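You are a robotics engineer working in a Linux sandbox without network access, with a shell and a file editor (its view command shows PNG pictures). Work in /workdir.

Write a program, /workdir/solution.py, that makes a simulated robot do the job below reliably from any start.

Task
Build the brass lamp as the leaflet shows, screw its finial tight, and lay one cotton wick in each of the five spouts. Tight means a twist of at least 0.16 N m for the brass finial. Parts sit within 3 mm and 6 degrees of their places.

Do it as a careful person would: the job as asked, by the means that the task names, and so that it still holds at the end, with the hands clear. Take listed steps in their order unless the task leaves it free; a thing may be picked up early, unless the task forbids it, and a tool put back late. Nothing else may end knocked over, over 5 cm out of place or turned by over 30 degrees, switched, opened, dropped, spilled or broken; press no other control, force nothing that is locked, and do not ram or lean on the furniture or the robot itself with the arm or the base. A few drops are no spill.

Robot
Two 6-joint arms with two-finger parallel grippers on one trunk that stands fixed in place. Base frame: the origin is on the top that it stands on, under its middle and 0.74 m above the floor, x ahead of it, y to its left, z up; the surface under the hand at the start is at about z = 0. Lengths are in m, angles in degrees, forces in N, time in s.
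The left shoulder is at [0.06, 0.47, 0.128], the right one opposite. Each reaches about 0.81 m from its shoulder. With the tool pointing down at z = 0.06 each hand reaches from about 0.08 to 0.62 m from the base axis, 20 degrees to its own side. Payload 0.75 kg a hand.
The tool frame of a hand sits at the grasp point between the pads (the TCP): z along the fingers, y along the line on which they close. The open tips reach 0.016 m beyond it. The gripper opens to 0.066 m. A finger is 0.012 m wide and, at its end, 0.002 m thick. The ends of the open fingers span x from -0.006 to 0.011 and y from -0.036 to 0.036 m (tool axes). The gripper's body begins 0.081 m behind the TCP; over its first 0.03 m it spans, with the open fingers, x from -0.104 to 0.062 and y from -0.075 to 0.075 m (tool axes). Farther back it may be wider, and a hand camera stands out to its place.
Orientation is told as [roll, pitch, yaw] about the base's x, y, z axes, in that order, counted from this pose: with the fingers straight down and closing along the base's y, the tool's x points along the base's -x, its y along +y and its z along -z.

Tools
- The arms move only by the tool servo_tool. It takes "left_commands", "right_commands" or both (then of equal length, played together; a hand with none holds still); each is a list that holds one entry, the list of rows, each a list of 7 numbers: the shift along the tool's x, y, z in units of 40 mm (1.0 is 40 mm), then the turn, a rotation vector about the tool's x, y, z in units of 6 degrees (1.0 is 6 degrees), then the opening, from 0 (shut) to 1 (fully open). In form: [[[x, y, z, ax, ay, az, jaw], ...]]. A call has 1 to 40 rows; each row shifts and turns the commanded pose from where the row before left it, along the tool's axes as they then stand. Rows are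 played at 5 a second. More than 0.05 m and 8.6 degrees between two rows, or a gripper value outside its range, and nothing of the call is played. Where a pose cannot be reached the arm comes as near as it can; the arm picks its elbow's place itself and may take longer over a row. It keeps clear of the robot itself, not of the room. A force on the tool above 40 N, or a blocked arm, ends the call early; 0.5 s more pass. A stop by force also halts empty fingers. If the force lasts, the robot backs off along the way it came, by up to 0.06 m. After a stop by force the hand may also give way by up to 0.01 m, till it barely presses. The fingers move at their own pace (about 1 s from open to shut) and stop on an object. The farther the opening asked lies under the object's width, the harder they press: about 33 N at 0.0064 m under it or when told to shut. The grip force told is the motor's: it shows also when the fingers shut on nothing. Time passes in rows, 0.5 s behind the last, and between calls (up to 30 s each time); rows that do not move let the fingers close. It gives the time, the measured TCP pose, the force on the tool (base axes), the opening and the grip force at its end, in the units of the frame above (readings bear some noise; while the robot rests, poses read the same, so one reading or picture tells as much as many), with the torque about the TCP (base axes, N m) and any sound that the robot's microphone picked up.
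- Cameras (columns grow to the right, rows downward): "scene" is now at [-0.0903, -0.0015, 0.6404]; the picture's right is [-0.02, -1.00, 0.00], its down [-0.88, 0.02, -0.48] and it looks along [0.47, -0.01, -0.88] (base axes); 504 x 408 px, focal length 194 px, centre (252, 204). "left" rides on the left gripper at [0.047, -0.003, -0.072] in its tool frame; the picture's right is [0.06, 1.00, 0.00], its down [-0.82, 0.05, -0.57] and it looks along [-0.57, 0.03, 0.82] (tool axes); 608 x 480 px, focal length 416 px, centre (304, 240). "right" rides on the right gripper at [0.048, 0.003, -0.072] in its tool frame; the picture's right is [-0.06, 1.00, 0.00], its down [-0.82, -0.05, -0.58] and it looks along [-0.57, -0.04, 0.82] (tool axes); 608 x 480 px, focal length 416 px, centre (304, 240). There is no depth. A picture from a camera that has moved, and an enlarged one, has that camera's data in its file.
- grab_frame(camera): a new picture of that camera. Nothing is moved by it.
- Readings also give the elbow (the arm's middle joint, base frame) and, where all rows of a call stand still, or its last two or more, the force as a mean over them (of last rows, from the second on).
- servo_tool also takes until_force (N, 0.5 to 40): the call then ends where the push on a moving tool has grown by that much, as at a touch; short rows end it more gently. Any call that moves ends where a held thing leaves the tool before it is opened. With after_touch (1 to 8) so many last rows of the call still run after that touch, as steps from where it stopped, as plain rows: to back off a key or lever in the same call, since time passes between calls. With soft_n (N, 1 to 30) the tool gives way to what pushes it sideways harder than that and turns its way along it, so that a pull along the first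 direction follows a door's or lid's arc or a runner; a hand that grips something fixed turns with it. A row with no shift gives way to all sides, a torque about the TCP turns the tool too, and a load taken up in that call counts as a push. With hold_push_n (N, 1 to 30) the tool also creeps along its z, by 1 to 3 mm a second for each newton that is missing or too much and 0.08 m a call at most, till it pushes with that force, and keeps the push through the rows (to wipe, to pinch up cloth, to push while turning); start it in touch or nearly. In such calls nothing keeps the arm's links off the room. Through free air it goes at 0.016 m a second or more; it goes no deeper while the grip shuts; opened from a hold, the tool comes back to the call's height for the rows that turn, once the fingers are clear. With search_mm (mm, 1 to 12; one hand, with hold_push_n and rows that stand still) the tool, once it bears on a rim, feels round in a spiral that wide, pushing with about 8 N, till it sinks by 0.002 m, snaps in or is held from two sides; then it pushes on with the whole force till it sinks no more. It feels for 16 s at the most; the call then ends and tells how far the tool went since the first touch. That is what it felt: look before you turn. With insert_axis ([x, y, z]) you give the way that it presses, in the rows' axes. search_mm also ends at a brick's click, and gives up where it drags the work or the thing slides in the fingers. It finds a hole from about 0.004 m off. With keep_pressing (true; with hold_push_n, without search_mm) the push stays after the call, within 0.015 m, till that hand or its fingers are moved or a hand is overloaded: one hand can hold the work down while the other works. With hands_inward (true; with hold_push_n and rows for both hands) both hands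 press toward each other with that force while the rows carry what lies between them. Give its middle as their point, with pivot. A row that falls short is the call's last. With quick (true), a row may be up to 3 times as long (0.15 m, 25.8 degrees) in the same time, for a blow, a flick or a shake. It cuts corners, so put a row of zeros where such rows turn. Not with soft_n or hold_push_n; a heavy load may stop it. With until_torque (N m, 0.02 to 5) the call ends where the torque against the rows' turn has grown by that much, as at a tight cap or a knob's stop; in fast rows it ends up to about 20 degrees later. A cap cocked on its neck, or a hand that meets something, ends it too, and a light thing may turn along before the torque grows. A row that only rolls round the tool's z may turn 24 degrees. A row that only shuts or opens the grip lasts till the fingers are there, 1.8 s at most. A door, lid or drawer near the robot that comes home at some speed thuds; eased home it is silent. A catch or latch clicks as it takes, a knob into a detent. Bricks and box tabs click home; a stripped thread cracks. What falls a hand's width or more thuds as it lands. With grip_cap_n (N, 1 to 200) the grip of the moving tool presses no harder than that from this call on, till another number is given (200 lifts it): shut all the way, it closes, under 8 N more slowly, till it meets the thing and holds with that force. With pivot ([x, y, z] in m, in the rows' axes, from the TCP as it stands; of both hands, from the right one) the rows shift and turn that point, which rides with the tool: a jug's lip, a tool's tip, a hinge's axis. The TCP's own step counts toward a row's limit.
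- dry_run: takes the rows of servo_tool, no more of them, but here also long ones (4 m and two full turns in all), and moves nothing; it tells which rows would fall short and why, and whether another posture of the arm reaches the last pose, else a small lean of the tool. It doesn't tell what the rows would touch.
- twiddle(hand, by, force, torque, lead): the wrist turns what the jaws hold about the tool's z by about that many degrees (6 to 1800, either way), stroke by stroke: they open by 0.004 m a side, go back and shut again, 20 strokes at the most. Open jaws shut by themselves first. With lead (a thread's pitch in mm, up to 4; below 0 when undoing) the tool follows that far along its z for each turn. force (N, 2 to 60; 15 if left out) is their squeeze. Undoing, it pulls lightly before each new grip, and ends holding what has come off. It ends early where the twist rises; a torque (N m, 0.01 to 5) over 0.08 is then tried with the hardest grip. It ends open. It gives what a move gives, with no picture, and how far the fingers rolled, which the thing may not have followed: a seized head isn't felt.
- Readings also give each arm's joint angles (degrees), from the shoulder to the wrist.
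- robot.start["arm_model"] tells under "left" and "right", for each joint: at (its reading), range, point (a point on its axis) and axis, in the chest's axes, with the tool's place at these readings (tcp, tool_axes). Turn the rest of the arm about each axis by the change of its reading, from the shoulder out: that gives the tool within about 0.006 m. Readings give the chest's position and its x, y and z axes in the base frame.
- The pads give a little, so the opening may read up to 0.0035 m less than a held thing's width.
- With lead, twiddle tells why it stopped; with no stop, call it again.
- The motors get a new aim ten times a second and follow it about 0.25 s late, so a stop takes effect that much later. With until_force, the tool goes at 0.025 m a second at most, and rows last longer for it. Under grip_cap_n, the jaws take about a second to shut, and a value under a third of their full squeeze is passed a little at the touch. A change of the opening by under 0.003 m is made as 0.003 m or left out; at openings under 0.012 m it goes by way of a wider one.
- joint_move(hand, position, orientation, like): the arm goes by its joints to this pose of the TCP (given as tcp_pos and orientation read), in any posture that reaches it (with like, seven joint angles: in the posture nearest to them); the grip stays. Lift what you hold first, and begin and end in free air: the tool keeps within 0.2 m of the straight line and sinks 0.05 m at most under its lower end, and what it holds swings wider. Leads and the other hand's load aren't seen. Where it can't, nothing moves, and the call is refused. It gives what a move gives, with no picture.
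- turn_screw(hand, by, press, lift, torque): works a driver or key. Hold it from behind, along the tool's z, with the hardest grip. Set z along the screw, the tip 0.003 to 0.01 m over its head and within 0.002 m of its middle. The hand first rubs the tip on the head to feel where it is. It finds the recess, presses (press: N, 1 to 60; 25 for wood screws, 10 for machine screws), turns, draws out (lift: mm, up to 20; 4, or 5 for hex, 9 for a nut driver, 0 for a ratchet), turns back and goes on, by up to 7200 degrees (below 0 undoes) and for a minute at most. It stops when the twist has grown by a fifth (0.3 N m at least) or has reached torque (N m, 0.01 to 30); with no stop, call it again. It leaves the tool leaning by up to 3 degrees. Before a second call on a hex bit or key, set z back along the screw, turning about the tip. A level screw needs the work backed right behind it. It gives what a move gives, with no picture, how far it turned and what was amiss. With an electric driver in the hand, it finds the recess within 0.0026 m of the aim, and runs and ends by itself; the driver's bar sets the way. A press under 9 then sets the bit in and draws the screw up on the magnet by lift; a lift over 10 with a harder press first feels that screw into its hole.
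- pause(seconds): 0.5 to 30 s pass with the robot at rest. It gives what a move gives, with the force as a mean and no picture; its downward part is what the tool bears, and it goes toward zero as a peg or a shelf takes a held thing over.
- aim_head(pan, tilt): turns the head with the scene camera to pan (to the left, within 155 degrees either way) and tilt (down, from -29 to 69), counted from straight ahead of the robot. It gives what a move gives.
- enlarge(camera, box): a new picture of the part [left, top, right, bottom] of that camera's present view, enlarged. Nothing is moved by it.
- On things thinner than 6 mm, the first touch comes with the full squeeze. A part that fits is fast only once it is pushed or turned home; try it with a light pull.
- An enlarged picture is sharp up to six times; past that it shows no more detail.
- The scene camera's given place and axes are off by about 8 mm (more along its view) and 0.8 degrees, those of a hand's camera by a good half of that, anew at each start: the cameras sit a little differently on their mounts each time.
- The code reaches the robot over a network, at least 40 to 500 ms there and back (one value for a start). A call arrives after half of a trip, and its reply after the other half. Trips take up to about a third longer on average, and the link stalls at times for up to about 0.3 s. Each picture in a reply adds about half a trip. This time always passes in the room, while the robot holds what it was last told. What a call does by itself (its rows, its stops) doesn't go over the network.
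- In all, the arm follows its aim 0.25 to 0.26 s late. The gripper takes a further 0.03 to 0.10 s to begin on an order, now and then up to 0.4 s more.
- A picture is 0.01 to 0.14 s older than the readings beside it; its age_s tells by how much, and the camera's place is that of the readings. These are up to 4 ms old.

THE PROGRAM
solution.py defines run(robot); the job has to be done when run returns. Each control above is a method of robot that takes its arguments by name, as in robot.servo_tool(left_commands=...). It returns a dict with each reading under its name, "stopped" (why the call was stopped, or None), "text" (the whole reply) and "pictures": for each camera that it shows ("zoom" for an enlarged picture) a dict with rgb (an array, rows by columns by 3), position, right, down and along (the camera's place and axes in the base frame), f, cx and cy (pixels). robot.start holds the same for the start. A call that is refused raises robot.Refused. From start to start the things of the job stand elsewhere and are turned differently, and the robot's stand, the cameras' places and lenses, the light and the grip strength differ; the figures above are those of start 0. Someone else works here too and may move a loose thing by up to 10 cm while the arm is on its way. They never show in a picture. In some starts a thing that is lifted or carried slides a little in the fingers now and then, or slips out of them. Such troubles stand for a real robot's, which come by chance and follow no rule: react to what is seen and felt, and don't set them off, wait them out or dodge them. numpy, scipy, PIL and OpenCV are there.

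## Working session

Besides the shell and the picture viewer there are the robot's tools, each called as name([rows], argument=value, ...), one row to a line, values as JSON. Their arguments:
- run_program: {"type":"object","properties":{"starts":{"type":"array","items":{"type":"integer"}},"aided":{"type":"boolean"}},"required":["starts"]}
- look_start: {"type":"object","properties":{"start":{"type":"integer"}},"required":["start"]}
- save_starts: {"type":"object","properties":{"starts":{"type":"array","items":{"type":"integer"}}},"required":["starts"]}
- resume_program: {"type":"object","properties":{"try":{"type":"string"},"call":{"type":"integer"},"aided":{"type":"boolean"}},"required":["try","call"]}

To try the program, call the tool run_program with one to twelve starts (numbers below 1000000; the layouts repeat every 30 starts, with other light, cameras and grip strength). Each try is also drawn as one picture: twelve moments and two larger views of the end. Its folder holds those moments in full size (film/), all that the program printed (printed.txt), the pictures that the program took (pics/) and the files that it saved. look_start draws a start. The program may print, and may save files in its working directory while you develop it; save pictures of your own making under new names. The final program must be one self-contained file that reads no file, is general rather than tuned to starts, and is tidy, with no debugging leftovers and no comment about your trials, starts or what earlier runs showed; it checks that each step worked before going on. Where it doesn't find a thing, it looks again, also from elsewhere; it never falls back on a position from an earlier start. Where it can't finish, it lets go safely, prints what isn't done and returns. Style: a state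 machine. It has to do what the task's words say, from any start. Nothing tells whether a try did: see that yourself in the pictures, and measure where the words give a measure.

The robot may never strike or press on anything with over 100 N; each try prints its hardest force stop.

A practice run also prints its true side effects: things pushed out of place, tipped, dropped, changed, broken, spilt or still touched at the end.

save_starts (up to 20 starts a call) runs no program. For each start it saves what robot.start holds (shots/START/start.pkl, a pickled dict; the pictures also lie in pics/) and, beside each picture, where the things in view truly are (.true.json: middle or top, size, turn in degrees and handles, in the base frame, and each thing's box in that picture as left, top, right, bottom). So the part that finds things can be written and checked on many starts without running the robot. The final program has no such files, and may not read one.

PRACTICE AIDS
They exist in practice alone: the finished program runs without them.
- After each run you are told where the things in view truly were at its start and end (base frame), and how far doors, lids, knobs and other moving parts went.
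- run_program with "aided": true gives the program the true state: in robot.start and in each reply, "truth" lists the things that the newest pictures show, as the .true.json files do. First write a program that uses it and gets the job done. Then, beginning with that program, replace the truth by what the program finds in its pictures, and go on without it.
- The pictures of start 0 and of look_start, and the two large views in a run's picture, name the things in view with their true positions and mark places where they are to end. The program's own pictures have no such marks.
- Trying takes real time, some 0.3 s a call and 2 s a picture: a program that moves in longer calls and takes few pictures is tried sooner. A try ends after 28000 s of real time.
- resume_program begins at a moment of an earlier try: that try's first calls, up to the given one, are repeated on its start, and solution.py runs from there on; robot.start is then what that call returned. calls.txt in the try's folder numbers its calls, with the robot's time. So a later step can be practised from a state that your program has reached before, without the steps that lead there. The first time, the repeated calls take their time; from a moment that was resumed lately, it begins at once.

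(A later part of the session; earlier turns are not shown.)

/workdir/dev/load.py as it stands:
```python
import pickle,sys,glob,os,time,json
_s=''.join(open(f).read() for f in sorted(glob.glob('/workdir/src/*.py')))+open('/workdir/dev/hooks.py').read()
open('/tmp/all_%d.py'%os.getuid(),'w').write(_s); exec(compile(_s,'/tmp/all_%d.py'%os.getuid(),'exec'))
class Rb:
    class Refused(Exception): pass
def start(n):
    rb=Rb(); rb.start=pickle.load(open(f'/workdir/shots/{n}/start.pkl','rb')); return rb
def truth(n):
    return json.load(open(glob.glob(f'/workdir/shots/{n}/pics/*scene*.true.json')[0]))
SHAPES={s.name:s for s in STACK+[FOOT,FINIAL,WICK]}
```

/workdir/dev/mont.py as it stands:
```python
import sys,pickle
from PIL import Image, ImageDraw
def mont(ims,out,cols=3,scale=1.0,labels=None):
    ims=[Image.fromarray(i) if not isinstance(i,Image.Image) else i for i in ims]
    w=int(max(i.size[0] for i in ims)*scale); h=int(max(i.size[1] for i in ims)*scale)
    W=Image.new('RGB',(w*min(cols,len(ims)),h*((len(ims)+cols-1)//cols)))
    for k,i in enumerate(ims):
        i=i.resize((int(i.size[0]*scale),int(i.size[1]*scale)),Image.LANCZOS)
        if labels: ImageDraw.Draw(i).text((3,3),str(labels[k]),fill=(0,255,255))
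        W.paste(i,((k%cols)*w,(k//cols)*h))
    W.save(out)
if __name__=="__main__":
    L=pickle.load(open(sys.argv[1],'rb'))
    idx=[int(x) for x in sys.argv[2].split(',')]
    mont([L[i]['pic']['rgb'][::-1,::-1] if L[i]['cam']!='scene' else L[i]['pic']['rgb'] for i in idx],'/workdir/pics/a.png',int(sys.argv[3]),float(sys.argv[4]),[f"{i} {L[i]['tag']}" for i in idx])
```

```bash
cd /workdir; cat src/h_job.py; cat dev/hooks.py dev/build.py dev/rec.py
```

```text
# ---------------------------------------------------------------------------- the robot

class Rig:
    """The two arms and three cameras, and the moves and looks that the steps share."""

    def __init__(self, robot):
        self.robot = robot
        self.arms = {name: Arm(robot, name) for name in ("left", "right")}
        self.lenses = {name: Picture(data) for name, data in robot.start["pictures"].items()}
        self.head = self.world = None
        self.room = 0.035

    def other(self, arm):
        return self.arms["left" if arm.name == "right" else "right"]

    def look(self, camera, target=None, half=0.0):
        """A new picture; with a target, enlarged to show that far round it."""
        arm = self.arms.get(camera)
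        if target is None:
            picture = Picture(self.robot.grab_frame(camera=camera)["pictures"][camera])
        else:
            lens = self.lenses[camera]
            lens.pose = arm.calibration.camera(arm.q) if arm else self.head
            reach = lens.size * np.clip(half * lens.scale(target) / lens.size[1], 1 / 12, 0.5)
            middle = np.clip(lens.project(target), reach, lens.size - reach)
            box = np.rint([*(middle - reach), *(middle + reach)]).astype(int).tolist()
            picture = Picture(self.robot.enlarge(camera=camera, box=box)["pictures"]["zoom"])
        if arm:
            arm.q = arm.linkage.inverse(picture.told @ arm.calibration.told_mount.inverse())
            picture.pose = arm.calibration.camera(arm.q)
        elif self.head:
            picture.pose = self.head
        return picture

    def travel(self, arm, goal, speed=0.04):
        """Takes the arm to these joint angles, moving the other one away if it is in the way."""
        if not arm.tracked:
            arm.jump(arm.q)
        if np.abs(goal - arm.q).max() < 0.5 * DEG:
            return
        other = self.other(arm)
        for room in (self.room, self.room / 2):
            for make_way in (False, True):
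                if make_way and not other.held and not arm.parking:
                    self.park(other)
                others = arm_balls(other, other.q, other.width, other.held)
                route = plan_route(self.world, arm, goal, others, room)
                if route:
                    arm.follow(arm.timed(route, speed), still=1)
                    arm.tracked = np.abs(arm.q - goal).max() < 3 * DEG
                    if not arm.tracked:
                        raise Setback(f"the {arm.name} arm didn't arrive")
                    return
        raise Setback(f"the {arm.name} arm finds no free way")

    def park(self, arm):
        """Puts the hand high up on its own side, out of the head camera's view of the board."""
        arm.parking = True
        try:
            self.travel(arm, np.radians([-10 * arm.side, -20, 100, 0, 80, 0]))
        finally:
            arm.parking = False

    def find_board(self):
        for tilt in (None, 60, 69, 50):
            if tilt:
                self.robot.aim_head(pan=0, tilt=tilt)
            self.head = None
            picture = self.look("scene")
            board = find_board(picture)
            if board:
                board = self.world.board if self.world and self.world.foot else board
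                fit = sight_board(picture, board, (0.01, 1 * DEG), (12, 6, 3, 2))
                log("board", board.p, fit.support)  # dev
                if fit.support > 0.4:
                    self.head = corrected_camera(picture, fit)
                    return board
        raise Setback("the work board isn't in sight")

    def calibrate(self, arm):
        """Finds where the hand and its camera truly are, from the fingers and the board's edges."""
        calibration, views = arm.calibration, []
        calibration.sightings, calibration.finger_sightings = [], []

        def sight(q, picture, sure):
            picture.pose = calibration.camera(q)
            fit = sight_board(picture, self.world.board, *(
                ((0.004, 1 * DEG), (15, 6, 3)) if sure else ((0.012, 3 * DEG), (60, 25, 8, 4, 3))))
            if fit.support * fit.count > 15:
                calibration.add_board(q, picture, fit)

        for goal in plan_calibration(self.world, arm):
            try:
                self.travel(arm, goal)
            except Setback as setback:
                log("calibration view skipped", setback)  # dev
                continue
            picture = self.look(arm.name)
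            picture.pose = calibration.mount
            eye = Pose(picture.pose.p, np.eye(3))
            fit = fit_outline(lambda picture, pose: finger_outline(picture, pose @ eye.inverse(), arm.width),
                              [picture], eye, spread(0.006, 0.8 * DEG), (40, 20, 8, 4, 3), trust=4)
            if fit.support > 0.4:
                calibration.add_fingers(picture, fit)
                calibration.solve()
            views.append((arm.q, picture))
            sight(*views[-1], len(calibration.sightings) > 3)
            calibration.solve()
            log("cal", len(views), fit.support, np.degrees(calibration.offsets))  # dev
        for _ in range(2):
            calibration.sightings = []
            for view in views:
                sight(*view, True)
            misfits = calibration.solve()
        log("calibrated", arm.name, misfits, np.degrees(calibration.offsets), calibration.values[6:9] / MM, np.degrees(calibration.values[9:12]), calibration.values[12:15] / MM)  # dev
        if np.sum(misfits < 6) < 5 or not calibration.finger_sightings:
            raise Setback(f"the {arm.name} arm's views of the board don't agree")
        arm.calibrated = True

    def hand_screen(self, *arms):
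        """The hands as balls that may hide things from a camera, less the camera's own housing."""
        return np.vstack([moved_balls(arm.pose, hand_balls(arm.width)) for arm in arms])


# ---------------------------------------------------------------------------- the job

class Job(Rig):
    """The state machine. Each state does one step, checks it and returns the next state."""
    PATIENCE = 7

    def __init__(self, robot):
        super().__init__(robot)
        self.plan, self.setbacks = None, 0

    def run(self):
        state = self.orient
        while state:
            log("STATE", state.__name__)  # dev
            try:
                state = state()
            except (Setback, self.robot.Refused) as setback:
                print("Setback:", setback)
                self.setbacks += 1
                state = self.recover if self.setbacks < self.PATIENCE else None

    def orient(self):
        """Finds the board and takes the hands out of the head camera's view."""
        self.world = World(self.find_board())
        for arm in self.arms.values():
            inward = unit(flat(arm.linkage.shoulder - arm.pose.p))
            arm.jump(arm.joints(arm.pose.shifted(0.025 * UP + 0.04 * inward)))
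            self.park(arm)
        self.world = World(self.find_board())
        return self.survey

    def survey(self):
        """Finds the foot and all loose parts from the head."""
        world = self.world
        for arm in self.arms.values():
            self.park(arm)
        pictures = [self.look("scene", world.board.at([-0.03, y, BOARD_TOP]), 0.17) for y in (0, 0.18, -0.18)]
        wanted = [shape for shape in SEATS if all(part.shape is not shape for part in world.built)]
        large = recognise(pictures, [FOOT] + [DISH] * (DISH in wanted), world, world.built)
        world.foot = next((part for part in large if part.shape is FOOT), world.foot)
        if not world.foot:
            raise Setback("the lamp's foot isn't in sight")
        small = [shape for shape in wanted if shape is not DISH]
        world.loose = ([part for part in large if part.shape is DISH]
                       + recognise(pictures, small, world, large + world.built))
        for picture in pictures:
            for wick in find_wicks(picture, world):
                if all(norm(wick.middle - part.middle) > 0.008 for part in world.loose):
                    world.loose.append(wick)
        wicks = world.on_board(np.array([part.middle for part in world.loose if part.shape is WICK]))
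        if world.rails is None and len(wicks):
            middle = np.median(wicks, 0) * [1, 1, 0]
            world.rails = middle, np.array([0.02, 0.09, RAIL_TOP])
        for part in [world.foot] + world.loose:  # dev
            log("  ", part.shape.name, part.middle / MM, angle_between(part.pose.axis, UP) / DEG, part.score)  # dev
        return self.calibrate_arms

    def calibrate_arms(self):
        for arm in self.arms.values():
            if not arm.calibrated:
                self.calibrate(arm)
                self.park(arm)
        self.room = 0.02
        return self.choose

    def choose(self):
        """Plans the leaflet's next step."""
        world, arms = self.world, list(self.arms.values())
        shape = (STACK + [FINIAL])[len(world.built)]
        if shape is FINIAL:  # dev
            return None  # dev
        part = next((part for part in world.loose if part.shape is shape), None)
        if not part:
            raise Setback(f"the {shape.name} isn't in sight")
        for planner, placing in ((plan_threading, self.thread), (plan_standing, self.set_down),
                                 (plan_laying, self.set_down)):
            self.plan, self.placing = planner(world, arms, part), placing
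            if self.plan:
                log("plan", shape.name, planner.__name__, self.plan.arm.name, self.plan.cost, "tilt", angle_between(self.plan.grip.axis, -UP) / DEG, "goal z", self.plan.goal.p[2] - SEATS[shape], np.degrees(self.plan.arm.joints(part.pose @ self.plan.grip)), np.degrees(self.plan.arm.joints(self.plan.goal @ self.plan.grip)))  # dev
                return self.pick
        raise Setback(f"neither hand can take the {shape.name}")

    def pick(self):
        """Has a last look at the part from close by, grips it and lifts it."""
        plan, world = self.plan, self.world
        arm, part, shape = plan.arm, plan.part, plan.part.shape
        arm.jaw = FULL_OPENING
        self.travel(arm, arm.joints(backed_off(part.pose @ plan.grip)))
        picture = self.look(arm.name, part.middle, max(shape.radius, shape.height / 2) + 0.015)
        seen = fit_resting(shape, picture, part.pose, world, 5 * MM)
        log("close look", seen.score, seen.pose.minus(part.pose)[:3] / MM, seen.pose.minus(part.pose)[3:] / DEG)  # dev
        if seen.score < 0.5:
            raise Setback(f"the {shape.name} is no longer where it was")
        part.pose = seen.pose
        grasp = part.pose @ plan.grip
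        arm.jaw = opening_for(plan.width)
        arm.glide(backed_off(grasp, 0.012), still=1)
        arm.settle(grasp, 1 * MM)
        log("at grasp", (arm.pose.at(FINGERTIP) - grasp.at(FINGERTIP)) / MM)  # dev
        arm.set_jaw(0.0, grip_cap_n=200)
        log("closed", arm.width / MM, plan.width / MM, arm.reply[arm.name + "_grip_force"])  # dev
        world.loose.remove(part)
        arm.held = Part(shape, arm.pose.inverse() @ part.pose)
        self.check_grip(arm)
        arm.glide(arm.pose.shifted(0.04 * UP), 0.012)
        self.check_grip(arm)
        picture = self.look(arm.name, (arm.pose @ arm.held.pose).at(shape.middle), shape.radius + 0.015)
        fit = fit_part(shape, picture, arm.pose @ arm.held.pose, spread(2 * MM, 4 * DEG), 3 * MM,
                       self.hand_screen(arm))
        twist = fit.pose.minus(arm.pose @ arm.held.pose)  # dev
        log("in hand", fit.support, fit.count, twist[:3] @ arm.pose.R / MM, twist[3:] @ arm.pose.R / DEG, arm.width / MM)  # dev
        if fit.support > 0.4:
            arm.held.pose = arm.pose.inverse() @ fit.pose
        return self.placing

    def check_grip(self, arm):
        if not 0.8 * self.plan.width - 2.5 * MM < arm.width < self.plan.width + 5 * MM:
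            raise Setback(f"the {arm.held.shape.name} isn't in the fingers as it should be")

    def hovering(self, arm, gap):
        """The tool's pose that has the held part upright, that far above the rod's tip."""
        now = arm.pose @ arm.held.pose
        return Pose(self.world.rod(ROD_TOP + gap), swing(now.axis, UP) @ now.R) @ arm.held.pose.inverse()

    def take_watch(self, arm, tools, unlike):
        """Moves the other hand to where it sees the held part and the rod's tip."""
        watcher, held = self.other(arm), arm.held
        balls = [arm_balls(arm, arm.joints(tool), FULL_OPENING, held) for tool in tools]
        points = (tools[0] @ held.pose).apply(held.shape.rings(12).reshape(-1, 3))
        goal = plan_watching(self.world, watcher, self.world.rod(ROD_TOP + 0.01), points, np.vstack(balls),
                             moved_balls(tools[0], hand_balls(arm.width)), unlike)
        watcher.jaw = FULL_OPENING
        self.travel(watcher, goal)

    def sight_held(self, arm, watcher):
        """One camera's view of the held part over the rod, or None.

        Gives the direction across the view, the part's offset from the rod and its lean
        that way, and its fitted pose.
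        """
        world, shape = self.world, arm.held.shape
        pose = arm.pose @ arm.held.pose
        lowest = max(ROD_TOP - 0.035, SEATS[shape] + 1 * MM)
        highest = pose.p[2] + shape.height
        picture = self.look(watcher.name, world.rod((lowest + highest) / 2),
                            max((highest - lowest) / 2, shape.radius * 0.9) + 0.008)
        pose, screen = arm.pose @ arm.held.pose, self.hand_screen(*{arm, watcher})
        fit = fit_part(shape, picture, pose, spread(2 * MM, 4 * DEG), 4 * MM, screen)
        eye = fit.pose.inverse().at(picture.pose.p)
        covered = shape.radius * max(eye[2] - ROD_TOP + fit.pose.p[2], 0) / norm(eye[:2])
        aside, offset, strength = rod_offset(
            picture, world.rod(0), (lowest, min(ROD_TOP - 2 * MM, fit.pose.p[2] - covered - MM)), 4 * MM, screen)
        miss = (fit.pose.p - world.rod(0)) @ aside - offset
        log("  sight", watcher.name, "sup %.2f n %d" % (fit.support, fit.count), "rod %.2f %.3f" % (offset / MM, strength), "miss %.2f lean %.1f" % (miss / MM, fit.pose.axis @ aside / DEG), "moved", (fit.pose.p - pose.p) / MM, aside)  # dev
        keep(picture=picture, shape=shape.name, pose=pose, fit=fit.pose, rod=world.rod(0), screen=screen, kind="sight")  # dev
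        if fit.support < 0.3 or fit.count < 20 or strength < 0.02:
            return None
        return aside[:2], miss, fit.pose.axis @ aside, fit.pose

    def measure_held(self, arm, tools):
        """Finds the held part's true offset from the rod from two crossing views."""
        watcher = self.other(arm)
        views = [view for view in [self.sight_held(arm, watcher)] if view]
        if arm.held.shape is not DISH:
            views += [view for view in [self.sight_held(arm, arm)] if view]
        for _ in range(3):
            if len(views) > 1 and np.linalg.svd([view[0] for view in views])[1][1] > 0.5:
                break
            self.take_watch(arm, [arm.pose] + tools, watcher.calibration.camera(watcher.q).axis)
            views += [view for view in [self.sight_held(arm, watcher)] if view]
        else:
            raise Setback(f"the {arm.held.shape.name} and the rod aren't seen well enough")
        asides, misses, leans, poses = zip(*views)
        miss, lean = np.linalg.lstsq(np.array(asides), np.transpose([misses, leans]), rcond=None)[0].T
        axis = np.append(lean, math.sqrt(max(1 - lean @ lean, 0.1)))
        pose = Pose(self.world.rod(poses[0].p[2]) + np.append(miss, 0), swing(poses[0].axis, axis) @ poses[0].R)
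        log("measured", miss / MM, lean / DEG, "gap", (pose.p[2] - ROD_TOP) / MM, "change", (pose.p - (arm.pose @ arm.held.pose).p) / MM)  # dev
        arm.held.pose = arm.pose.inverse() @ pose
        return norm(miss), norm(lean)

    def thread(self):
        """Brings the held part over the rod, aligns it by sight and lowers it to its seat."""
        plan, world, arm = self.plan, self.world, self.plan.arm
        shape = arm.held.shape
        low = plan.goal @ plan.grip
        high = low.shifted((ROD_TOP + 0.025 - plan.goal.p[2]) * UP)
        self.travel(arm, arm.joints(high), 0.03)
        self.check_grip(arm)
        self.take_watch(arm, [high, low, backed_off(low)], (high @ arm.calibration.mount).axis)
        for gap in (12, 6, 4, 4, 4):
            arm.settle(self.hovering(arm, gap * MM), (1.5 if gap > 6 else 0.5) * MM, arm.held.pose.p)
            miss, lean = self.measure_held(arm, [low, backed_off(low)])
            if gap <= 6 and miss < 0.8 * MM and lean < 2 * DEG:
                break
        inside = self.hovering(arm, -8 * MM)
        arm.glide(inside, 0.002, still=2, learning=False)
        log("inside", (arm.pose.at(arm.held.pose.p) - inside.at(arm.held.pose.p)) / MM, arm.reply[arm.name + "_contact_force"])  # dev
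        view = self.sight_held(arm, self.other(arm))
        if (arm.pose @ arm.held.pose).p[2] > ROD_TOP - 4 * MM:
            raise Setback(f"the {shape.name} didn't go over the rod")
        depth = ROD_TOP - plan.goal.p[2]
        for share in np.linspace(0, 1, 2 + int(depth / 0.04))[1:]:
            goal = inside.shifted((8 * MM - share * (depth - 6 * MM)) * UP)
            arm.glide(goal, 0.007)
            log("  down", (arm.pose.at(arm.held.pose.p) - goal.at(arm.held.pose.p)) / MM, arm.reply[arm.name + "_contact_force"])  # dev
        arm.glide(inside.shifted((8 * MM - depth) * UP), 0.004, still=1)
        log("  release at", ((arm.pose @ arm.held.pose).p - world.rod(SEATS[shape])) / MM)  # dev
        yaw_axes = (arm.pose @ arm.held.pose).R
        self.let_go(arm)
        part = Part(shape, Pose(world.rod(SEATS[shape]), swing(yaw_axes[:, 2], UP) @ yaw_axes))
        world.built.append(part)
        picture = self.look(arm.name, part.middle, shape.radius + 0.02)
        fit = fit_part(shape, picture, part.pose, spread(np.array([1, 1, 3]) * MM, 1 * DEG), 4 * MM, self.hand_screen(arm))
        log("seated", fit.support, (fit.pose.p - part.pose.p) / MM)  # dev
        self.setbacks = 0
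        return self.choose

    def let_go(self, arm):
        arm.set_jaw(opening_for(self.plan.width), 2)
        arm.held = None
        arm.glide(backed_off(arm.pose), 0.015)

    def set_down(self):
        plan, world, arm = self.plan, self.world, self.plan.arm
        shape = arm.held.shape
        goal = (plan.goal @ plan.grip) @ arm.held.pose
        goal = Pose(plan.goal.p, swing(goal.axis, plan.goal.axis) @ goal.R)
        tool = goal @ arm.held.pose.inverse()
        self.travel(arm, arm.joints(tool.shifted(0.045 * UP)), 0.03)
        self.check_grip(arm)
        arm.glide(tool.shifted(0.008 * UP), still=1)
        arm.glide(tool.shifted(-1 * MM * UP), 0.003, still=1, learning=False)
        self.let_go(arm)
        world.loose.append(Part(shape, goal))
        return self.choose

    def recover(self):
        for arm in self.arms.values():
            arm.read(self.robot.pause(seconds=0.5))
            if arm.held and arm.width > 2 * MM:
                return None
            arm.held = None
            arm.set_jaw(FULL_OPENING, 2)
        return self.survey


def run(robot):
    Job(robot).run()


import pickle, time, traceback
KEPT, CLOCK = [], [None]
np.set_printoptions(precision=2, suppress=True, linewidth=220)
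def log(*args):
    print("[%3d %5.0f]" % (CLOCK[0].calls, CLOCK[0].time) if CLOCK[0] else "", *[("%.2f" % a if isinstance(a, float) else a) for a in args])
def _plain(v):
    if isinstance(v, Pose): return ("Pose", v.p, v.R)
    if isinstance(v, Picture): return ("Picture", v.call, v.pose.p, v.pose.R)
    return v
def keep(**entry):
    KEPT.append({k: _plain(v) for k, v in entry.items()} | {"call": CLOCK[0].calls if CLOCK[0] else 0})
_init = Picture.__init__
def _picture(self, data):
    _init(self, data); self.call = CLOCK[0].calls if CLOCK[0] else 0
Picture.__init__ = _picture
class Recorder:
    def __init__(self, robot):
        self.robot, self.start, self.Refused, self.calls, self.time, self.record = robot, robot.start, robot.Refused, 0, 0, []
    def __getattr__(self, name):
        def call(**args):
            self.calls += 1
            try: reply = getattr(self.robot, name)(**args)
            except self.Refused as e:
                self.record.append((name, args, "refused: " + str(e))); raise
            self.time = reply.get("time", self.time)
            slim = dict(reply); slim["pictures"] = {c: {k: v for k, v in p.items() if k != "rgb"} for c, p in reply.get("pictures", {}).items()}
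            self.record.append((name, args, slim))
            if "heard" in reply.get("text", "") or reply.get("stopped"): log("   TEXT", name, [l for l in reply["text"].split("\n") if "heard" in l or "stopped" in l])
            return reply
        return call
def run(robot):
    CLOCK[0] = rec = Recorder(robot)
    job = None
    try:
        job = main(rec)
    except Exception:
        traceback.print_exc(); print(traceback.format_exc())
    finally:
        pickle.dump(dict(start=robot.start, record=rec.record, kept=KEPT, state=STATE_OF(JOB[0])), open("rec.pkl", "wb"))
JOB = [None]
def main(robot):
    JOB[0] = Job(robot); JOB[0].run()
def STATE_OF(job):
    w = job.world; P = lambda part: part and (part.shape.name, part.pose.p, part.pose.R)
    return dict(cal={n: a.calibration.values for n, a in job.arms.items()}, mount={n: (a.calibration.told_mount.p, a.calibration.told_mount.R) for n, a in job.arms.items()},
                head=job.head and (job.head.p, job.head.R), board=w and (w.board.p, w.board.R), rails=w and w.rails,
                foot=w and P(w.foot), loose=w and [P(p) for p in w.loose], built=w and [P(p) for p in w.built])
import glob,sys
s=''.join(open(f).read() for f in sorted(glob.glob('/workdir/src/*.py')))
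if 'final' in sys.argv:
    s=''.join(l for l in s.splitlines(True) if not l.rstrip().endswith('# dev'))
else:
    s+=open('/workdir/dev/hooks.py').read()
    for extra in sys.argv[1:]: s+='\n'+open(extra).read()
compile(s,'solution.py','exec'); open('/workdir/solution.py','w').write(s); print(len(s.splitlines()),'lines')
exec(open('/workdir/dev/load.py').read())
sys.path.insert(0,'/workdir/dev')
from mont import mont
from PIL import Image
class Run:
    def __init__(self,tag):
        self.dir=glob.glob(f'/workdir/runs/{tag}*')[0]; d=pickle.load(open(self.dir+'/rec.pkl','rb'))
        self.start,self.record,self.kept,self.state=d['start'],d['record'],d['kept'],d['state']
        files=sorted(f for f in glob.glob(self.dir+'/pics/*.png') if not os.path.basename(f).startswith('000'))
        files.sort(key=lambda f:int(os.path.basename(f).split('_')[0]))
        calls=[i+1 for i,r in enumerate(self.record) if not isinstance(r[2],str) and r[2].get('pictures')]
        self.files=dict(zip(calls,files[len(files)-len(calls):]))
    def data(self,call):
        p=dict(list(self.record[call-1][2]['pictures'].values())[0]); p['rgb']=np.array(Image.open(self.files[call]).convert('RGB')); return p
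    def picture(self,entry):
        _,call,p,R=entry; pic=Picture(self.data(call)); pic.pose=Pose(p,R); return pic
    def arms(self):
        rb=Rb(); rb.start=self.start; arms={h:Arm(rb,h) for h in('left','right')}
        for h in arms:
            arms[h].calibration.told_mount=Pose(*self.state['mount'][h]); arms[h].calibration.set(self.state['cal'][h])
        return arms
    def show(self,calls,cols=3,scale=1.0,out='/workdir/pics/a.png'):
        ims=[]
        for c in calls:
            a=self.record[c-1][1]; rgb=self.data(c)['rgb']
            rgb=(255*(rgb/255)**0.75).astype(np.uint8)
            ims.append(rgb if a.get('camera')=='scene' else np.ascontiguousarray(rgb[::-1,::-1]))
        mont(ims,out,cols,scale,['%d %s'%(c,self.record[c-1][1].get('camera')) for c in calls])
P=lambda e:Pose(e[1],e[2])
def draw(p,groups,flip=True,k=1):
    im=cv2.resize((255*(p.rgb/255)**0.7).astype(np.uint8),None,fx=k,fy=k,interpolation=cv2.INTER_CUBIC)
    for pts,n,j in groups:
        for u in p.project(pts): cv2.circle(im,tuple(np.int32((u+0.5)*k*8-4).tolist()),12,(0,255,255) if j is brass_edge else (0,255,0),-1,cv2.LINE_AA,3)
    return np.ascontiguousarray(im[::-1,::-1]) if flip else im
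if __name__=='__main__':
    r=Run(sys.argv[1])
    if len(sys.argv)>2: r.show([int(c) for c in sys.argv[2].split(',')],int(sys.argv[3]) if len(sys.argv)>3 else 3,float(sys.argv[4]) if len(sys.argv)>4 else 1)
    else: print(list(r.files))
def world_of(r):
    s=r.state; W=World(Pose(*s['board'])); W.rails=s['rails']; mk=lambda t:Part(SHAPES[t[0]],Pose(t[1],t[2]))
    W.foot=mk(s['foot']); W.loose=[mk(t) for t in s['loose']]; W.built=[mk(t) for t in s['built']]; return W
```

View /workdir/start0/pics/000_scene.png

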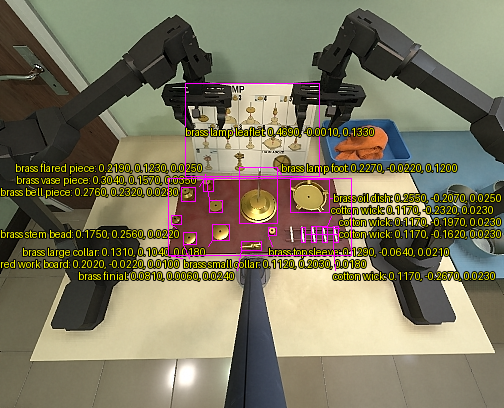

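```bash
cd /workdir; cut -c1-230 runs/010_start4/printed.txt | sed -n 1,140p
```

```text
[  0     0] STATE orient
[  1     0] board [0.23 0.07 0.  ] 0.86
[  6     8] board [0.23 0.07 0.  ] 0.86
[  6     8] STATE survey
[  9     8]    foot [257.39  69.9   27.87] 0.26 0.85
[  9     8]    oil dish [ 285.86 -110.91   24.64] 0.24 0.97
[  9     8]    bell piece [316.65 294.71  27.97] 0.22 1.06
[  9     8]    stem bead [143.57 343.77  21.85] 0.12 1.03
[  9     8]    large collar [108.09 195.59  17.37] 0.05 1.02
[  9     8]    vase piece [353.12 200.04  34.42] 0.11 1.01
[  9     8]    flared piece [232.07 207.81  24.58] 0.05 1.00
[  9     8]    top sleeve [77.46 29.16  8.88] 0.06 0.96
[  9     8]    small collar [214.8  291.75  17.51] 0.11 0.94
[  9     8]    finial [ 76.76 144.96  13.03] 90.83 0.79
[  9     8]    wick [147.98 -35.9   23.2 ] 90.00 0.00
[  9     8]    wick [147.7  -71.03  23.2 ] 90.00 0.00
[  9     8]    wick [ 148.22 -106.28   23.2 ] 90.00 0.00
[  9     8]    wick [ 148.32 -141.45   23.2 ] 90.00 0.00
[  9     8]    wick [ 148.07 -176.74   23.2 ] 90.00 0.00
[  9     8] STATE calibrate_arms
[ 11    15] cal 1 0.99 [ 0.2  -0.03 -0.   -3.07 -0.61 -0.6 ]
[ 13    19] cal 2 0.98 [ 0.22  0.07  0.03 -0.01 -2.14 -2.19]
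[ 15    23] cal 3 0.90 [ 0.19 -0.    0.07  0.05 -1.96 -2.29]
[ 17    27] cal 4 0.61 [ 0.17 -0.31  0.12  0.29 -2.16 -2.26]
[ 19    34] cal 5 0.93 [ 0.15 -0.31  0.13  0.3  -2.21 -2.34]
[ 21    38] cal 6 0.97 [ 0.09 -0.35  0.28  0.34 -2.43 -2.39]
[ 23    46] cal 7 0.95 [ 0.08 -0.42  0.23  0.34 -2.33 -2.43]
[ 23    46] calibrated left [0.57 1.45 0.59 1.51 0.13 1.68 1.73] [ 0.09 -0.31  0.08  0.36 -2.27 -2.45] [-28.82 -11.33   0.4 ] [0.19 0.36 0.09] [-5.2  -2.07  5.22]
[ 26    53] cal 1 0.97 [ 0.91 -0.05  0.02  1.46  0.1  -0.98]
[ 28    57] cal 2 1.00 [-0.03 -0.17  0.1   2.04  0.23 -2.99]
[ 30    62] cal 3 0.99 [-0.18 -0.08 -0.01  2.05  0.24 -3.16]
[ 32    66] cal 4 1.00 [-0.22  0.15 -0.06  2.05  0.16 -3.24]
[ 34    70] cal 5 0.96 [-0.23  0.18 -0.13  2.03  0.19 -3.25]
[ 36    77] cal 6 0.75 [-0.23  0.18 -0.13  2.02  0.19 -3.25]
[ 38    80] cal 7 1.00 [-0.22  0.23 -0.06  2.02  0.08 -3.19]
[ 38    80] calibrated right [0.78 1.17 1.96 0.85 0.82 0.8  1.1 ] [-0.22  0.24 -0.05  2.02  0.06 -3.17] [-19.12 -12.     1.44] [ 0.06 -0.09 -0.22] [ 6.82  0.91 -4.78]
[ 39    88] STATE choose
[ 39    88] plan bell piece plan_threading left 1.58 tilt 50.00 goal z 0.00 [ -55.74   18.69  116.17   44.74   79.48 -136.72] [ -80.37   27.64   93.02   50.41   80.2  -117.66]
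[ 39    88] STATE pick
[ 41    94] close look 1.0287253 [-0.49 -0.86 -1.39] [-0.04  0.17 -0.86]
[ 44    99] at grasp [ 0.82  0.08 -0.47]
[ 45   100] closed 27.00 26.63 20.20
[ 47   102] in hand 0.67 104 [-0.12  0.36 -0.85] [-0.35  0.52  0.43] 26.70
[ 47   102] STATE thread
[ 52   113]   sight right sup 0.84 n 80 rod -0.10 0.220 miss -0.06 lean -0.0 moved [ 0.17  1.12 -0.31] [ 0.99  0.15 -0.  ]
[ 53   113]   sight left sup 0.72 n 104 rod 0.00 0.000 miss 0.32 lean -0.1 moved [-0.04  0.01 -0.07] [ 0.4  -0.92  0.  ]
[ 55   118]   sight right sup 0.83 n 79 rod -0.50 0.231 miss -0.92 lean -0.3 moved [-1.42  0.33  0.83] [ 0.85 -0.53  0.  ]
[ 57   124]   sight right sup 0.75 n 80 rod -0.20 0.236 miss -0.03 lean 0.2 moved [-0.09  0.82  0.53] [ 0.79  0.61 -0.  ]
[ 57   124] measured [-0.44  0.8 ] [-0.09  0.43] gap 10.73 change [-0.03  1.35 -0.12]
[ 63   131]   sight right sup 0.69 n 80 rod -0.10 0.240 miss 1.53 lean -0.3 moved [0.35 0.34 0.03] [ 0.79  0.62 -0.  ]
[ 64   131]   sight left sup 0.75 n 103 rod 0.00 0.000 miss 1.44 lean 0.5 moved [-0.01 -1.32 -0.02] [ 0.42 -0.91  0.  ]
[ 66   136]   sight right sup 0.82 n 78 rod 0.00 0.265 miss 1.08 lean -0.1 moved [-0.02 -0.75  0.64] [ 0.93 -0.37  0.  ]
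[ 66   136] measured [1.42 0.66] [-0.18 -0.26] gap 5.99 change [0.47 0.49 0.22]
[ 72   143]   sight right sup 0.83 n 79 rod -0.10 0.261 miss -0.14 lean 0.1 moved [-0.46 -0.85  0.11] [ 0.93 -0.37  0.  ]
[ 73   143]   sight left sup 0.74 n 103 rod 0.00 0.000 miss 1.72 lean 0.3 moved [-0.51 -1.81 -0.25] [ 0.42 -0.91  0.  ]
[ 75   147]   sight right sup 0.68 n 80 rod -0.40 0.236 miss -0.05 lean 0.1 moved [-0.8  -0.12 -0.05] [ 0.79  0.61 -0.  ]
[ 75   147] measured [-0.12  0.08] [ 0.1  -0.02] gap 3.54 change [-0.55  0.21  0.54]
[ 76   150] inside [-0.28 -0.04 -0.13] [0.2, -2.0, -0.3]
[ 77   150]   sight right sup 0.53 n 85 rod -0.40 0.237 miss 0.02 lean 0.1 moved [ 0.35 -0.65 -1.22] [ 0.79  0.62 -0.  ]
[ 78   152]   down [ 0.14 -0.37  0.98] [-1.2, -0.5, -0.2]
[ 79   154]   down [-0.19 -0.19  0.36] [-0.9, -0.5, -0.4]
[ 80   156]   down [ 0.15 -0.12 -0.44] [-2.8, -0.2, 0.7]
[ 81   158]   down [ 0.11 -0.14  0.31] [-0.7, -0.2, 0.2]
[ 82   160]   down [-0.4  -0.16  0.37] [-0.6, -0.4, -0.4]
[ 83   162]   release at [-0.13 -0.35  0.5 ]
[ 86   165] seated 0.69 [ 0.74 -2.07 -2.44]
[ 86   165] STATE choose
[ 86   165] plan large collar plan_threading left 1.47 tilt 55.00 goal z 0.00 [-101.73   23.31  119.21   38.07   85.4  -150.45] [ -81.89   28.53   92.64   54.21   83.51 -119.67]
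[ 86   165] STATE pick
[ 88   174] close look 1.0710475 [-2.2  -2.74 -0.23] [ 0.32 -0.13  0.6 ]
[ 91   179] at grasp [0.07 0.45 0.37]
[ 92   181] closed 53.50 54.00 20.00
[ 94   182] in hand 0.56 82 [-0.33  0.27  0.15] [ 0.05  0.25 -0.07] 53.50
[ 94   182] STATE thread
[ 98   190]   sight right sup 0.74 n 66 rod -0.20 0.228 miss 2.86 lean 0.4 moved [1.95 0.24 0.28] [ 0.78  0.62 -0.  ]
[ 99   190]   sight left sup 0.71 n 82 rod 2.00 0.275 miss -2.75 lean 0.4 moved [ 0.1   0.04 -0.02] [ 0.38 -0.92  0.  ]
[ 99   190] measured [0.97 3.38] [ 0.67 -0.16] gap 12.30 change [0.53 2.38 0.55]
[105   197]   sight right sup 0.76 n 68 rod -0.20 0.232 miss 0.38 lean -0.3 moved [ 0.71 -0.81 -0.5 ] [ 0.78  0.62 -0.  ]
[106   197]   sight left sup 0.70 n 82 rod 2.20 0.282 miss -0.57 lean 0.1 moved [-0.54 -2.37 -0.57] [ 0.41 -0.91  0.  ]
[106   197] measured [-0.01  0.62] [-0.21 -0.23] gap 5.53 change [ 0.24  0.39 -0.21]
[107   200] inside [ 0.52  0.13 -1.22] [-0.7, -1.9, 1.1]
[108   200]   sight right sup 0.77 n 68 rod -0.20 0.224 miss 0.22 lean -0.2 moved [ 0.98 -1.96 -0.52] [ 0.78  0.62 -0.  ]
[109   202]   down [1.16 0.62 0.74] [-0.6, -1.1, 1.9]
[110   204]   down [ 0.82  0.84 -0.05] [1.4, 1.3, 1.4]
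[111   206]   down [1.   0.54 0.85] [1.7, 0.2, 2.0]
[112   209]   down [1.15 0.65 0.78] [0.2, 0.1, 1.8]
[113   210]   release at [0.72 0.46 0.59]
[116   213] seated 0.60 [-1.27 -2.79 -1.47]
[116   213] STATE choose
[116   213] plan vase piece plan_threading left 0.67 tilt 35.00 goal z 0.00 [ -55.31   16.24  109.     41.6    61.32 -106.41] [-75.07  16.13  92.92  36.97  73.9  -94.83]
[116   213] STATE pick
[118   218] close look 0.8629341 [-0.72 -1.64 -1.24] [ 0.32 -0.08  0.43]
[120   222] at grasp [-0.37 -0.17 -0.13]
[121   223] closed 23.00 23.14 19.80
[123   224] in hand 0.67 116 [-0.45  0.05 -0.61] [ 0.07 -0.01 -0.05] 23.00
[123   224] STATE thread
[127   232]   sight right sup 0.79 n 76 rod -0.50 0.182 miss 2.22 lean 0.2 moved [ 2.12  0.12 -0.4 ] [ 0.78  0.62 -0.  ]
[128   232]   sight left sup 0.74 n 116 rod 0.00 0.000 miss 0.13 lean 0.2 moved [ 0.05  0.27 -0.09] [ 0.24 -0.97  0.  ]
[130   236]   sight right sup 0.71 n 78 rod 0.10 0.170 miss 1.05 lean -0.1 moved [ 0.84  1.46 -0.56] [ 1.   -0.04  0.  ]
[132   238]   sight right sup 0.80 n 75 rod -0.50 0.184 miss 2.92 lean 0.2 moved [2.55 0.54 0.78] [ 0.78  0.62 -0.  ]
[132   238] measured [1.16 2.67] [-0.04  0.4 ] gap 10.22 change [ 0.8   2.98 -0.1 ]
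[138   245]   sight right sup 0.77 n 75 rod -0.30 0.190 miss -1.54 lean -0.0 moved [ 1.65 -2.95 -0.19] [ 0.78  0.62 -0.  ]
[139   245]   sight left sup 0.71 n 116 rod 0.00 0.000 miss 2.71 lean 0.7 moved [-0.61 -2.73 -0.03] [ 0.27 -0.96  0.  ]
[141   249]   sight right sup 0.75 n 78 rod 0.10 0.199 miss -1.58 lean 0.7 moved [-0.37 -2.94  0.29] [ 1.   -0.03  0.  ]
[143   252]   sight right sup 0.77 n 73 rod -0.40 0.213 miss -1.21 lean -0.1 moved [ 1.49 -2.36  0.79] [ 0.79  0.61 -0.  ]
[143   252] measured [-1.58 -0.22] [ 0.7  -0.97] gap 5.27 change [-0.36  0.4   0.06]
[149   258]   sight right sup 0.77 n 75 rod -0.50 0.216 miss -0.14 lean -0.0 moved [ 1.87 -3.59 -0.25] [ 0.79  0.61 -0.  ]
[150   258]   sight left sup 0.71 n 116 rod 0.00 0.000 miss 2.26 lean -0.3 moved [-0.73 -3.18  0.11] [ 0.25 -0.97  0.  ]
[152   262]   sight right sup 0.74 n 79 rod 0.20 0.197 miss -0.55 lean 0.1 moved [-0.17 -4.2  -0.3 ] [ 1.   -0.04  0.  ]
[154   264]   sight right sup 0.74 n 75 rod -0.60 0.207 miss 0.15 lean -0.0 moved [ 1.54 -2.85 -0.  ] [ 0.78  0.62 -0.  ]
[154   264] measured [-0.53  0.68] [ 0.05 -0.09] gap 3.60 change [-0.21  0.11  0.09]
[160   271]   sight right sup 0.74 n 74 rod -0.40 0.205 miss -0.08 lean 0.1 moved [ 1.9  -3.61 -0.72] [ 0.78  0.62 -0.  ]
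[161   271]   sight left sup 0.72 n 116 rod 0.00 0.000 miss 3.55 lean -0.6 moved [-0.34 -3.3  -0.04] [ 0.26 -0.96  0.  ]
[163   274]   sight right sup 0.71 n 79 rod 0.10 0.201 miss 0.15 lean -0.0 moved [-0.13 -3.86 -1.2 ] [ 1.   -0.03  0.  ]
[165   277]   sight right sup 0.74 n 75 rod -0.40 0.209 miss -0.26 lean -0.2 moved [ 1.71 -3.12 -1.64] [ 0.78  0.62 -0.  ]
[165   277] measured [ 0.14 -0.44] [-0.01 -0.06] gap 3.42 change [-0.1  -0.04 -0.14]
[166   280] inside [ 0.01 -0.48  6.8 ] [1.9, -9.9, 5.3]
[167   280]   sight right sup 0.71 n 74 rod -0.40 0.232 miss -0.83 lean 1.0 moved [ 2.14 -4.2   0.18] [ 0.78  0.62 -0.  ]
Setback: the vase piece didn't go over the rod
[167   280] STATE recover
```

```bash
cd /workdir; cut -c1-230 runs/010_start0/printed.txt | sed -n 38,140p; ls runs/010_start0 runs/010_start0/film
```

```text
[ 40    93] plan bell piece plan_threading left 1.46 tilt 55.00 goal z 0.00 [ -76.9    16.08  124.64   52.72   74.15 -143.75] [ -89.29   41.31   70.94   52.23   86.13 -116.54]
[ 40    93] STATE pick
[ 42    98] close look 0.95552135 [ 0.26 -0.55  0.14] [-0.05  0.23 -1.72]
[ 48   107] at grasp [-0.31  1.61 -0.26]
[ 49   108] closed 26.30 26.63 33.20
[ 51   109] in hand 0.71 95 [0.68 1.39 0.85] [-0.04  0.57  0.06] 26.30
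[ 51   109] STATE thread
[ 58   123]   sight right sup 0.81 n 81 rod -0.40 0.190 miss -0.27 lean -1.1 moved [-0.93  0.06 -0.74] [ 1.   -0.05  0.  ]
[ 59   123]   sight left sup 0.77 n 95 rod 0.00 0.000 miss 0.64 lean 0.0 moved [ 0.07  0.   -0.07] [ 0.23 -0.97  0.  ]
[ 61   128]   sight right sup 0.53 n 83 rod -0.90 0.293 miss -0.44 lean -0.7 moved [-0.21 -1.04 -0.71] [ 0.54  0.84 -0.  ]
[ 61   128] measured [-0.28 -0.34] [-1.06 -0.12] gap 11.45 change [-0.55  0.24 -1.06]
[ 65   131]   sight right sup 0.44 n 81 rod -1.00 0.293 miss 0.47 lean 0.0 moved [-0.57 -0.59  0.46] [ 0.54  0.84 -0.  ]
[ 66   131]   sight left sup 0.73 n 95 rod 0.70 0.286 miss -0.33 lean 0.1 moved [ 0.57 -0.19  1.02] [ 0.23 -0.97  0.  ]
[ 66   131] measured [0.26 0.4 ] [ 0.2 -0.1] gap 6.27 change [0.1  0.42 0.27]
[ 67   134] inside [0.64 0.47 0.29] [-0.1, -16.5, 0.1]
[ 68   134]   sight right sup 0.34 n 88 rod -0.80 0.295 miss 0.62 lean -0.2 moved [-2.77  0.67  0.47] [ 0.53  0.85 -0.  ]
[ 69   136]   down [ 1.03  0.08 22.33] [-1.0, -13.6, 10.4]
[ 70   139]   down [ 0.05  0.97 -3.25] [0.1, -2.1, 0.0]
[ 71   140]   down [0.38 0.94 0.15] [0.0, -1.2, -0.2]
[ 72   142]   down [-0.33  0.54 -0.72] [0.9, -0.9, 0.7]
[ 73   144]   down [-0.39 -0.04 -1.59] [0.2, -0.7, -1.3]
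[ 74   146]   release at [-0.29 -0.14  1.77]
[ 77   148] seated 0.56 [ 0.41 -0.88  0.3 ]
[ 77   148] STATE choose
[ 77   148] plan large collar plan_threading left 1.69 tilt 55.00 goal z 0.00 [-105.48   18.64  127.56   69.82   60.65 -142.76] [ -89.38   40.61   70.39   52.12   86.94 -115.56]
[ 77   148] STATE pick
Setback: the left arm finds no free way
[ 78   159] STATE recover
[ 82   170] STATE survey
[ 86   175]    foot [237.47 -31.13  27.78] 0.21 0.89
[ 86   175]    oil dish [ 263.95 -212.3    24.42] 0.23 0.99
[ 86   175]    vase piece [315.72 146.73  34.46] 0.35 1.03
[ 86   175]    large collar [142.2   94.82  17.29] 0.07 1.01
[ 86   175]    stem bead [186.96 246.22  21.89] 0.08 1.01
[ 86   175]    small collar [123.74 193.66  17.4 ] 0.03 0.98
[ 86   175]    flared piece [230.27 113.32  24.47] 0.05 0.96
[ 86   175]    top sleeve [139.2  -72.99  20.84] 0.10 0.94
[ 86   175]    finial [91.91 -2.47 23.63] 90.58 0.87
[ 86   175]    wick [ 126.55 -206.17   23.2 ] 90.00 0.00
[ 86   175]    wick [ 126.52 -171.05   23.2 ] 90.00 0.00
[ 86   175]    wick [ 126.48 -136.01   23.2 ] 90.00 0.00
[ 86   175]    wick [ 126.04 -241.22   23.2 ] 90.00 0.00
[ 86   175]    wick [ 126.06 -276.34   23.2 ] 90.00 0.00
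[ 86   175] STATE calibrate_arms
[ 86   175] STATE choose
[ 86   175] plan large collar plan_threading left 1.69 tilt 55.00 goal z 0.00 [-105.47   18.64  127.57   69.82   60.63 -142.78] [ -89.38   40.51   70.56   52.12   86.9  -115.63]
[ 86   175] STATE pick
[ 88   184] close look 1.0584399 [-0.61 -0.86  0.59] [ 0.01 -0.17  0.52]
[ 90   188] at grasp [-0.36  0.    0.11]
[ 91   189] closed 50.90 54.00 32.80
[ 93   191] in hand 0.47 74 [-0.6   2.4   1.11] [-0.77  3.45  1.09] 50.90
[ 93   191] STATE thread
[101   208]   sight right sup 0.73 n 74 rod -1.00 0.252 miss 6.61 lean -2.6 moved [ 6.21 -0.99 -0.14] [ 0.89  0.46 -0.  ]
[102   208]   sight left sup 0.71 n 70 rod 0.80 0.269 miss 1.36 lean -1.0 moved [ 6.63 -1.45  0.36] [ 0.23 -0.97  0.  ]
[102   208] measured [7.28 0.31] [-3.04  0.29] gap 11.18 change [ 7.39 -0.45 -0.63]
[108   214]   sight right sup 0.78 n 71 rod -1.00 0.253 miss -0.62 lean -0.2 moved [-0.15 -3.28  0.57] [ 0.89  0.46 -0.  ]
[109   214]   sight left sup 0.44 n 70 rod 0.90 0.267 miss -0.23 lean 0.2 moved [1.05 0.34 0.64] [ 0.22 -0.97  0.  ]
[109   214] measured [-0.73  0.07] [-0.1  -0.22] gap 7.03 change [-0.67  0.87  0.3 ]
[110   218] inside [-0.6   0.66  0.52] [-0.2, -12.4, 1.6]
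[111   218]   sight right sup 0.83 n 91 rod -0.90 0.262 miss -0.52 lean -0.0 moved [ 0.38 -3.32  0.25] [ 0.89  0.46 -0.  ]
[112   219]   down [ 0.13  0.82 -1.46] [-1.0, -1.0, 1.7]
[113   221]   down [-0.23  0.22 -0.29] [-1.1, -0.1, 1.3]
[114   223]   down [-0.08  0.08 -0.43] [-0.7, 0.4, 2.1]
[115   225]   down [-0.27  0.07  0.42] [-0.8, 1.7, 3.0]
[116   227]   release at [-0.24  0.02  0.12]
[119   229] seated 0.57 [-0.52 -2.1   0.74]
[119   229] STATE choose
[119   229] plan vase piece plan_threading left 0.64 tilt 35.00 goal z 0.00 [ -67.35   21.07  101.12   33.03   74.24 -125.89] [-82.89  25.18  78.52  34.19  70.43 -87.24]
[119   229] STATE pick
[121   234] close look 0.88945127 [-0.33 -0.75  0.53] [ 0.04  0.2  -1.19]
[127   242] at grasp [ 0.83 -0.47  0.91]
[128   243] closed 22.40 23.14 33.00
[130   245] in hand 0.61 124 [ 1.56  0.26 -1.3 ] [-1.11  0.55  0.77] 22.40
[130   245] STATE thread
[134   254]   sight right sup 0.74 n 85 rod 3.60 0.114 miss -2.41 lean -0.9 moved [ 0.68 -3.94 -2.15] [ 0.98 -0.22  0.  ]
[135   254]   sight left sup 0.76 n 124 rod 0.00 0.000 miss 0.78 lean -0.3 moved [ 0.2  -0.15 -0.2 ] [-0.14 -0.99  0.  ]
[137   258]   sight right sup 0.43 n 81 rod -4.80 0.017 miss 5.04 lean -1.0 moved [ 1.42  0.28 -1.25] [ 0.53  0.85 -0.  ]
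[139   263]   sight right sup 0.80 n 80 rod 3.40 0.219 miss -2.43 lean -0.9 moved [ 0.78 -2.45 -0.7 ] [ 0.98 -0.22  0.  ]
[141   267]   sight right sup 0.44 n 81 rod -4.80 0.016 miss 5.87 lean -1.1 moved [3.23 0.09 1.06] [ 0.54  0.84 -0.  ]
Setback: the vase piece and the rod aren't seen well enough
[141   267] STATE recover
runs/010_start0:
calls.txt
film
film.png
pics
printed.txt
rec.pkl
solution.py

runs/010_start0/film:
00_0s.png
01_7s.png
02_24s.png
03_53s.png
04_76s.png
05_93s.png
06_104s.png
07_128s.png
08_159s.png
09_197s.png
10_234s.png
11_268s.png
```

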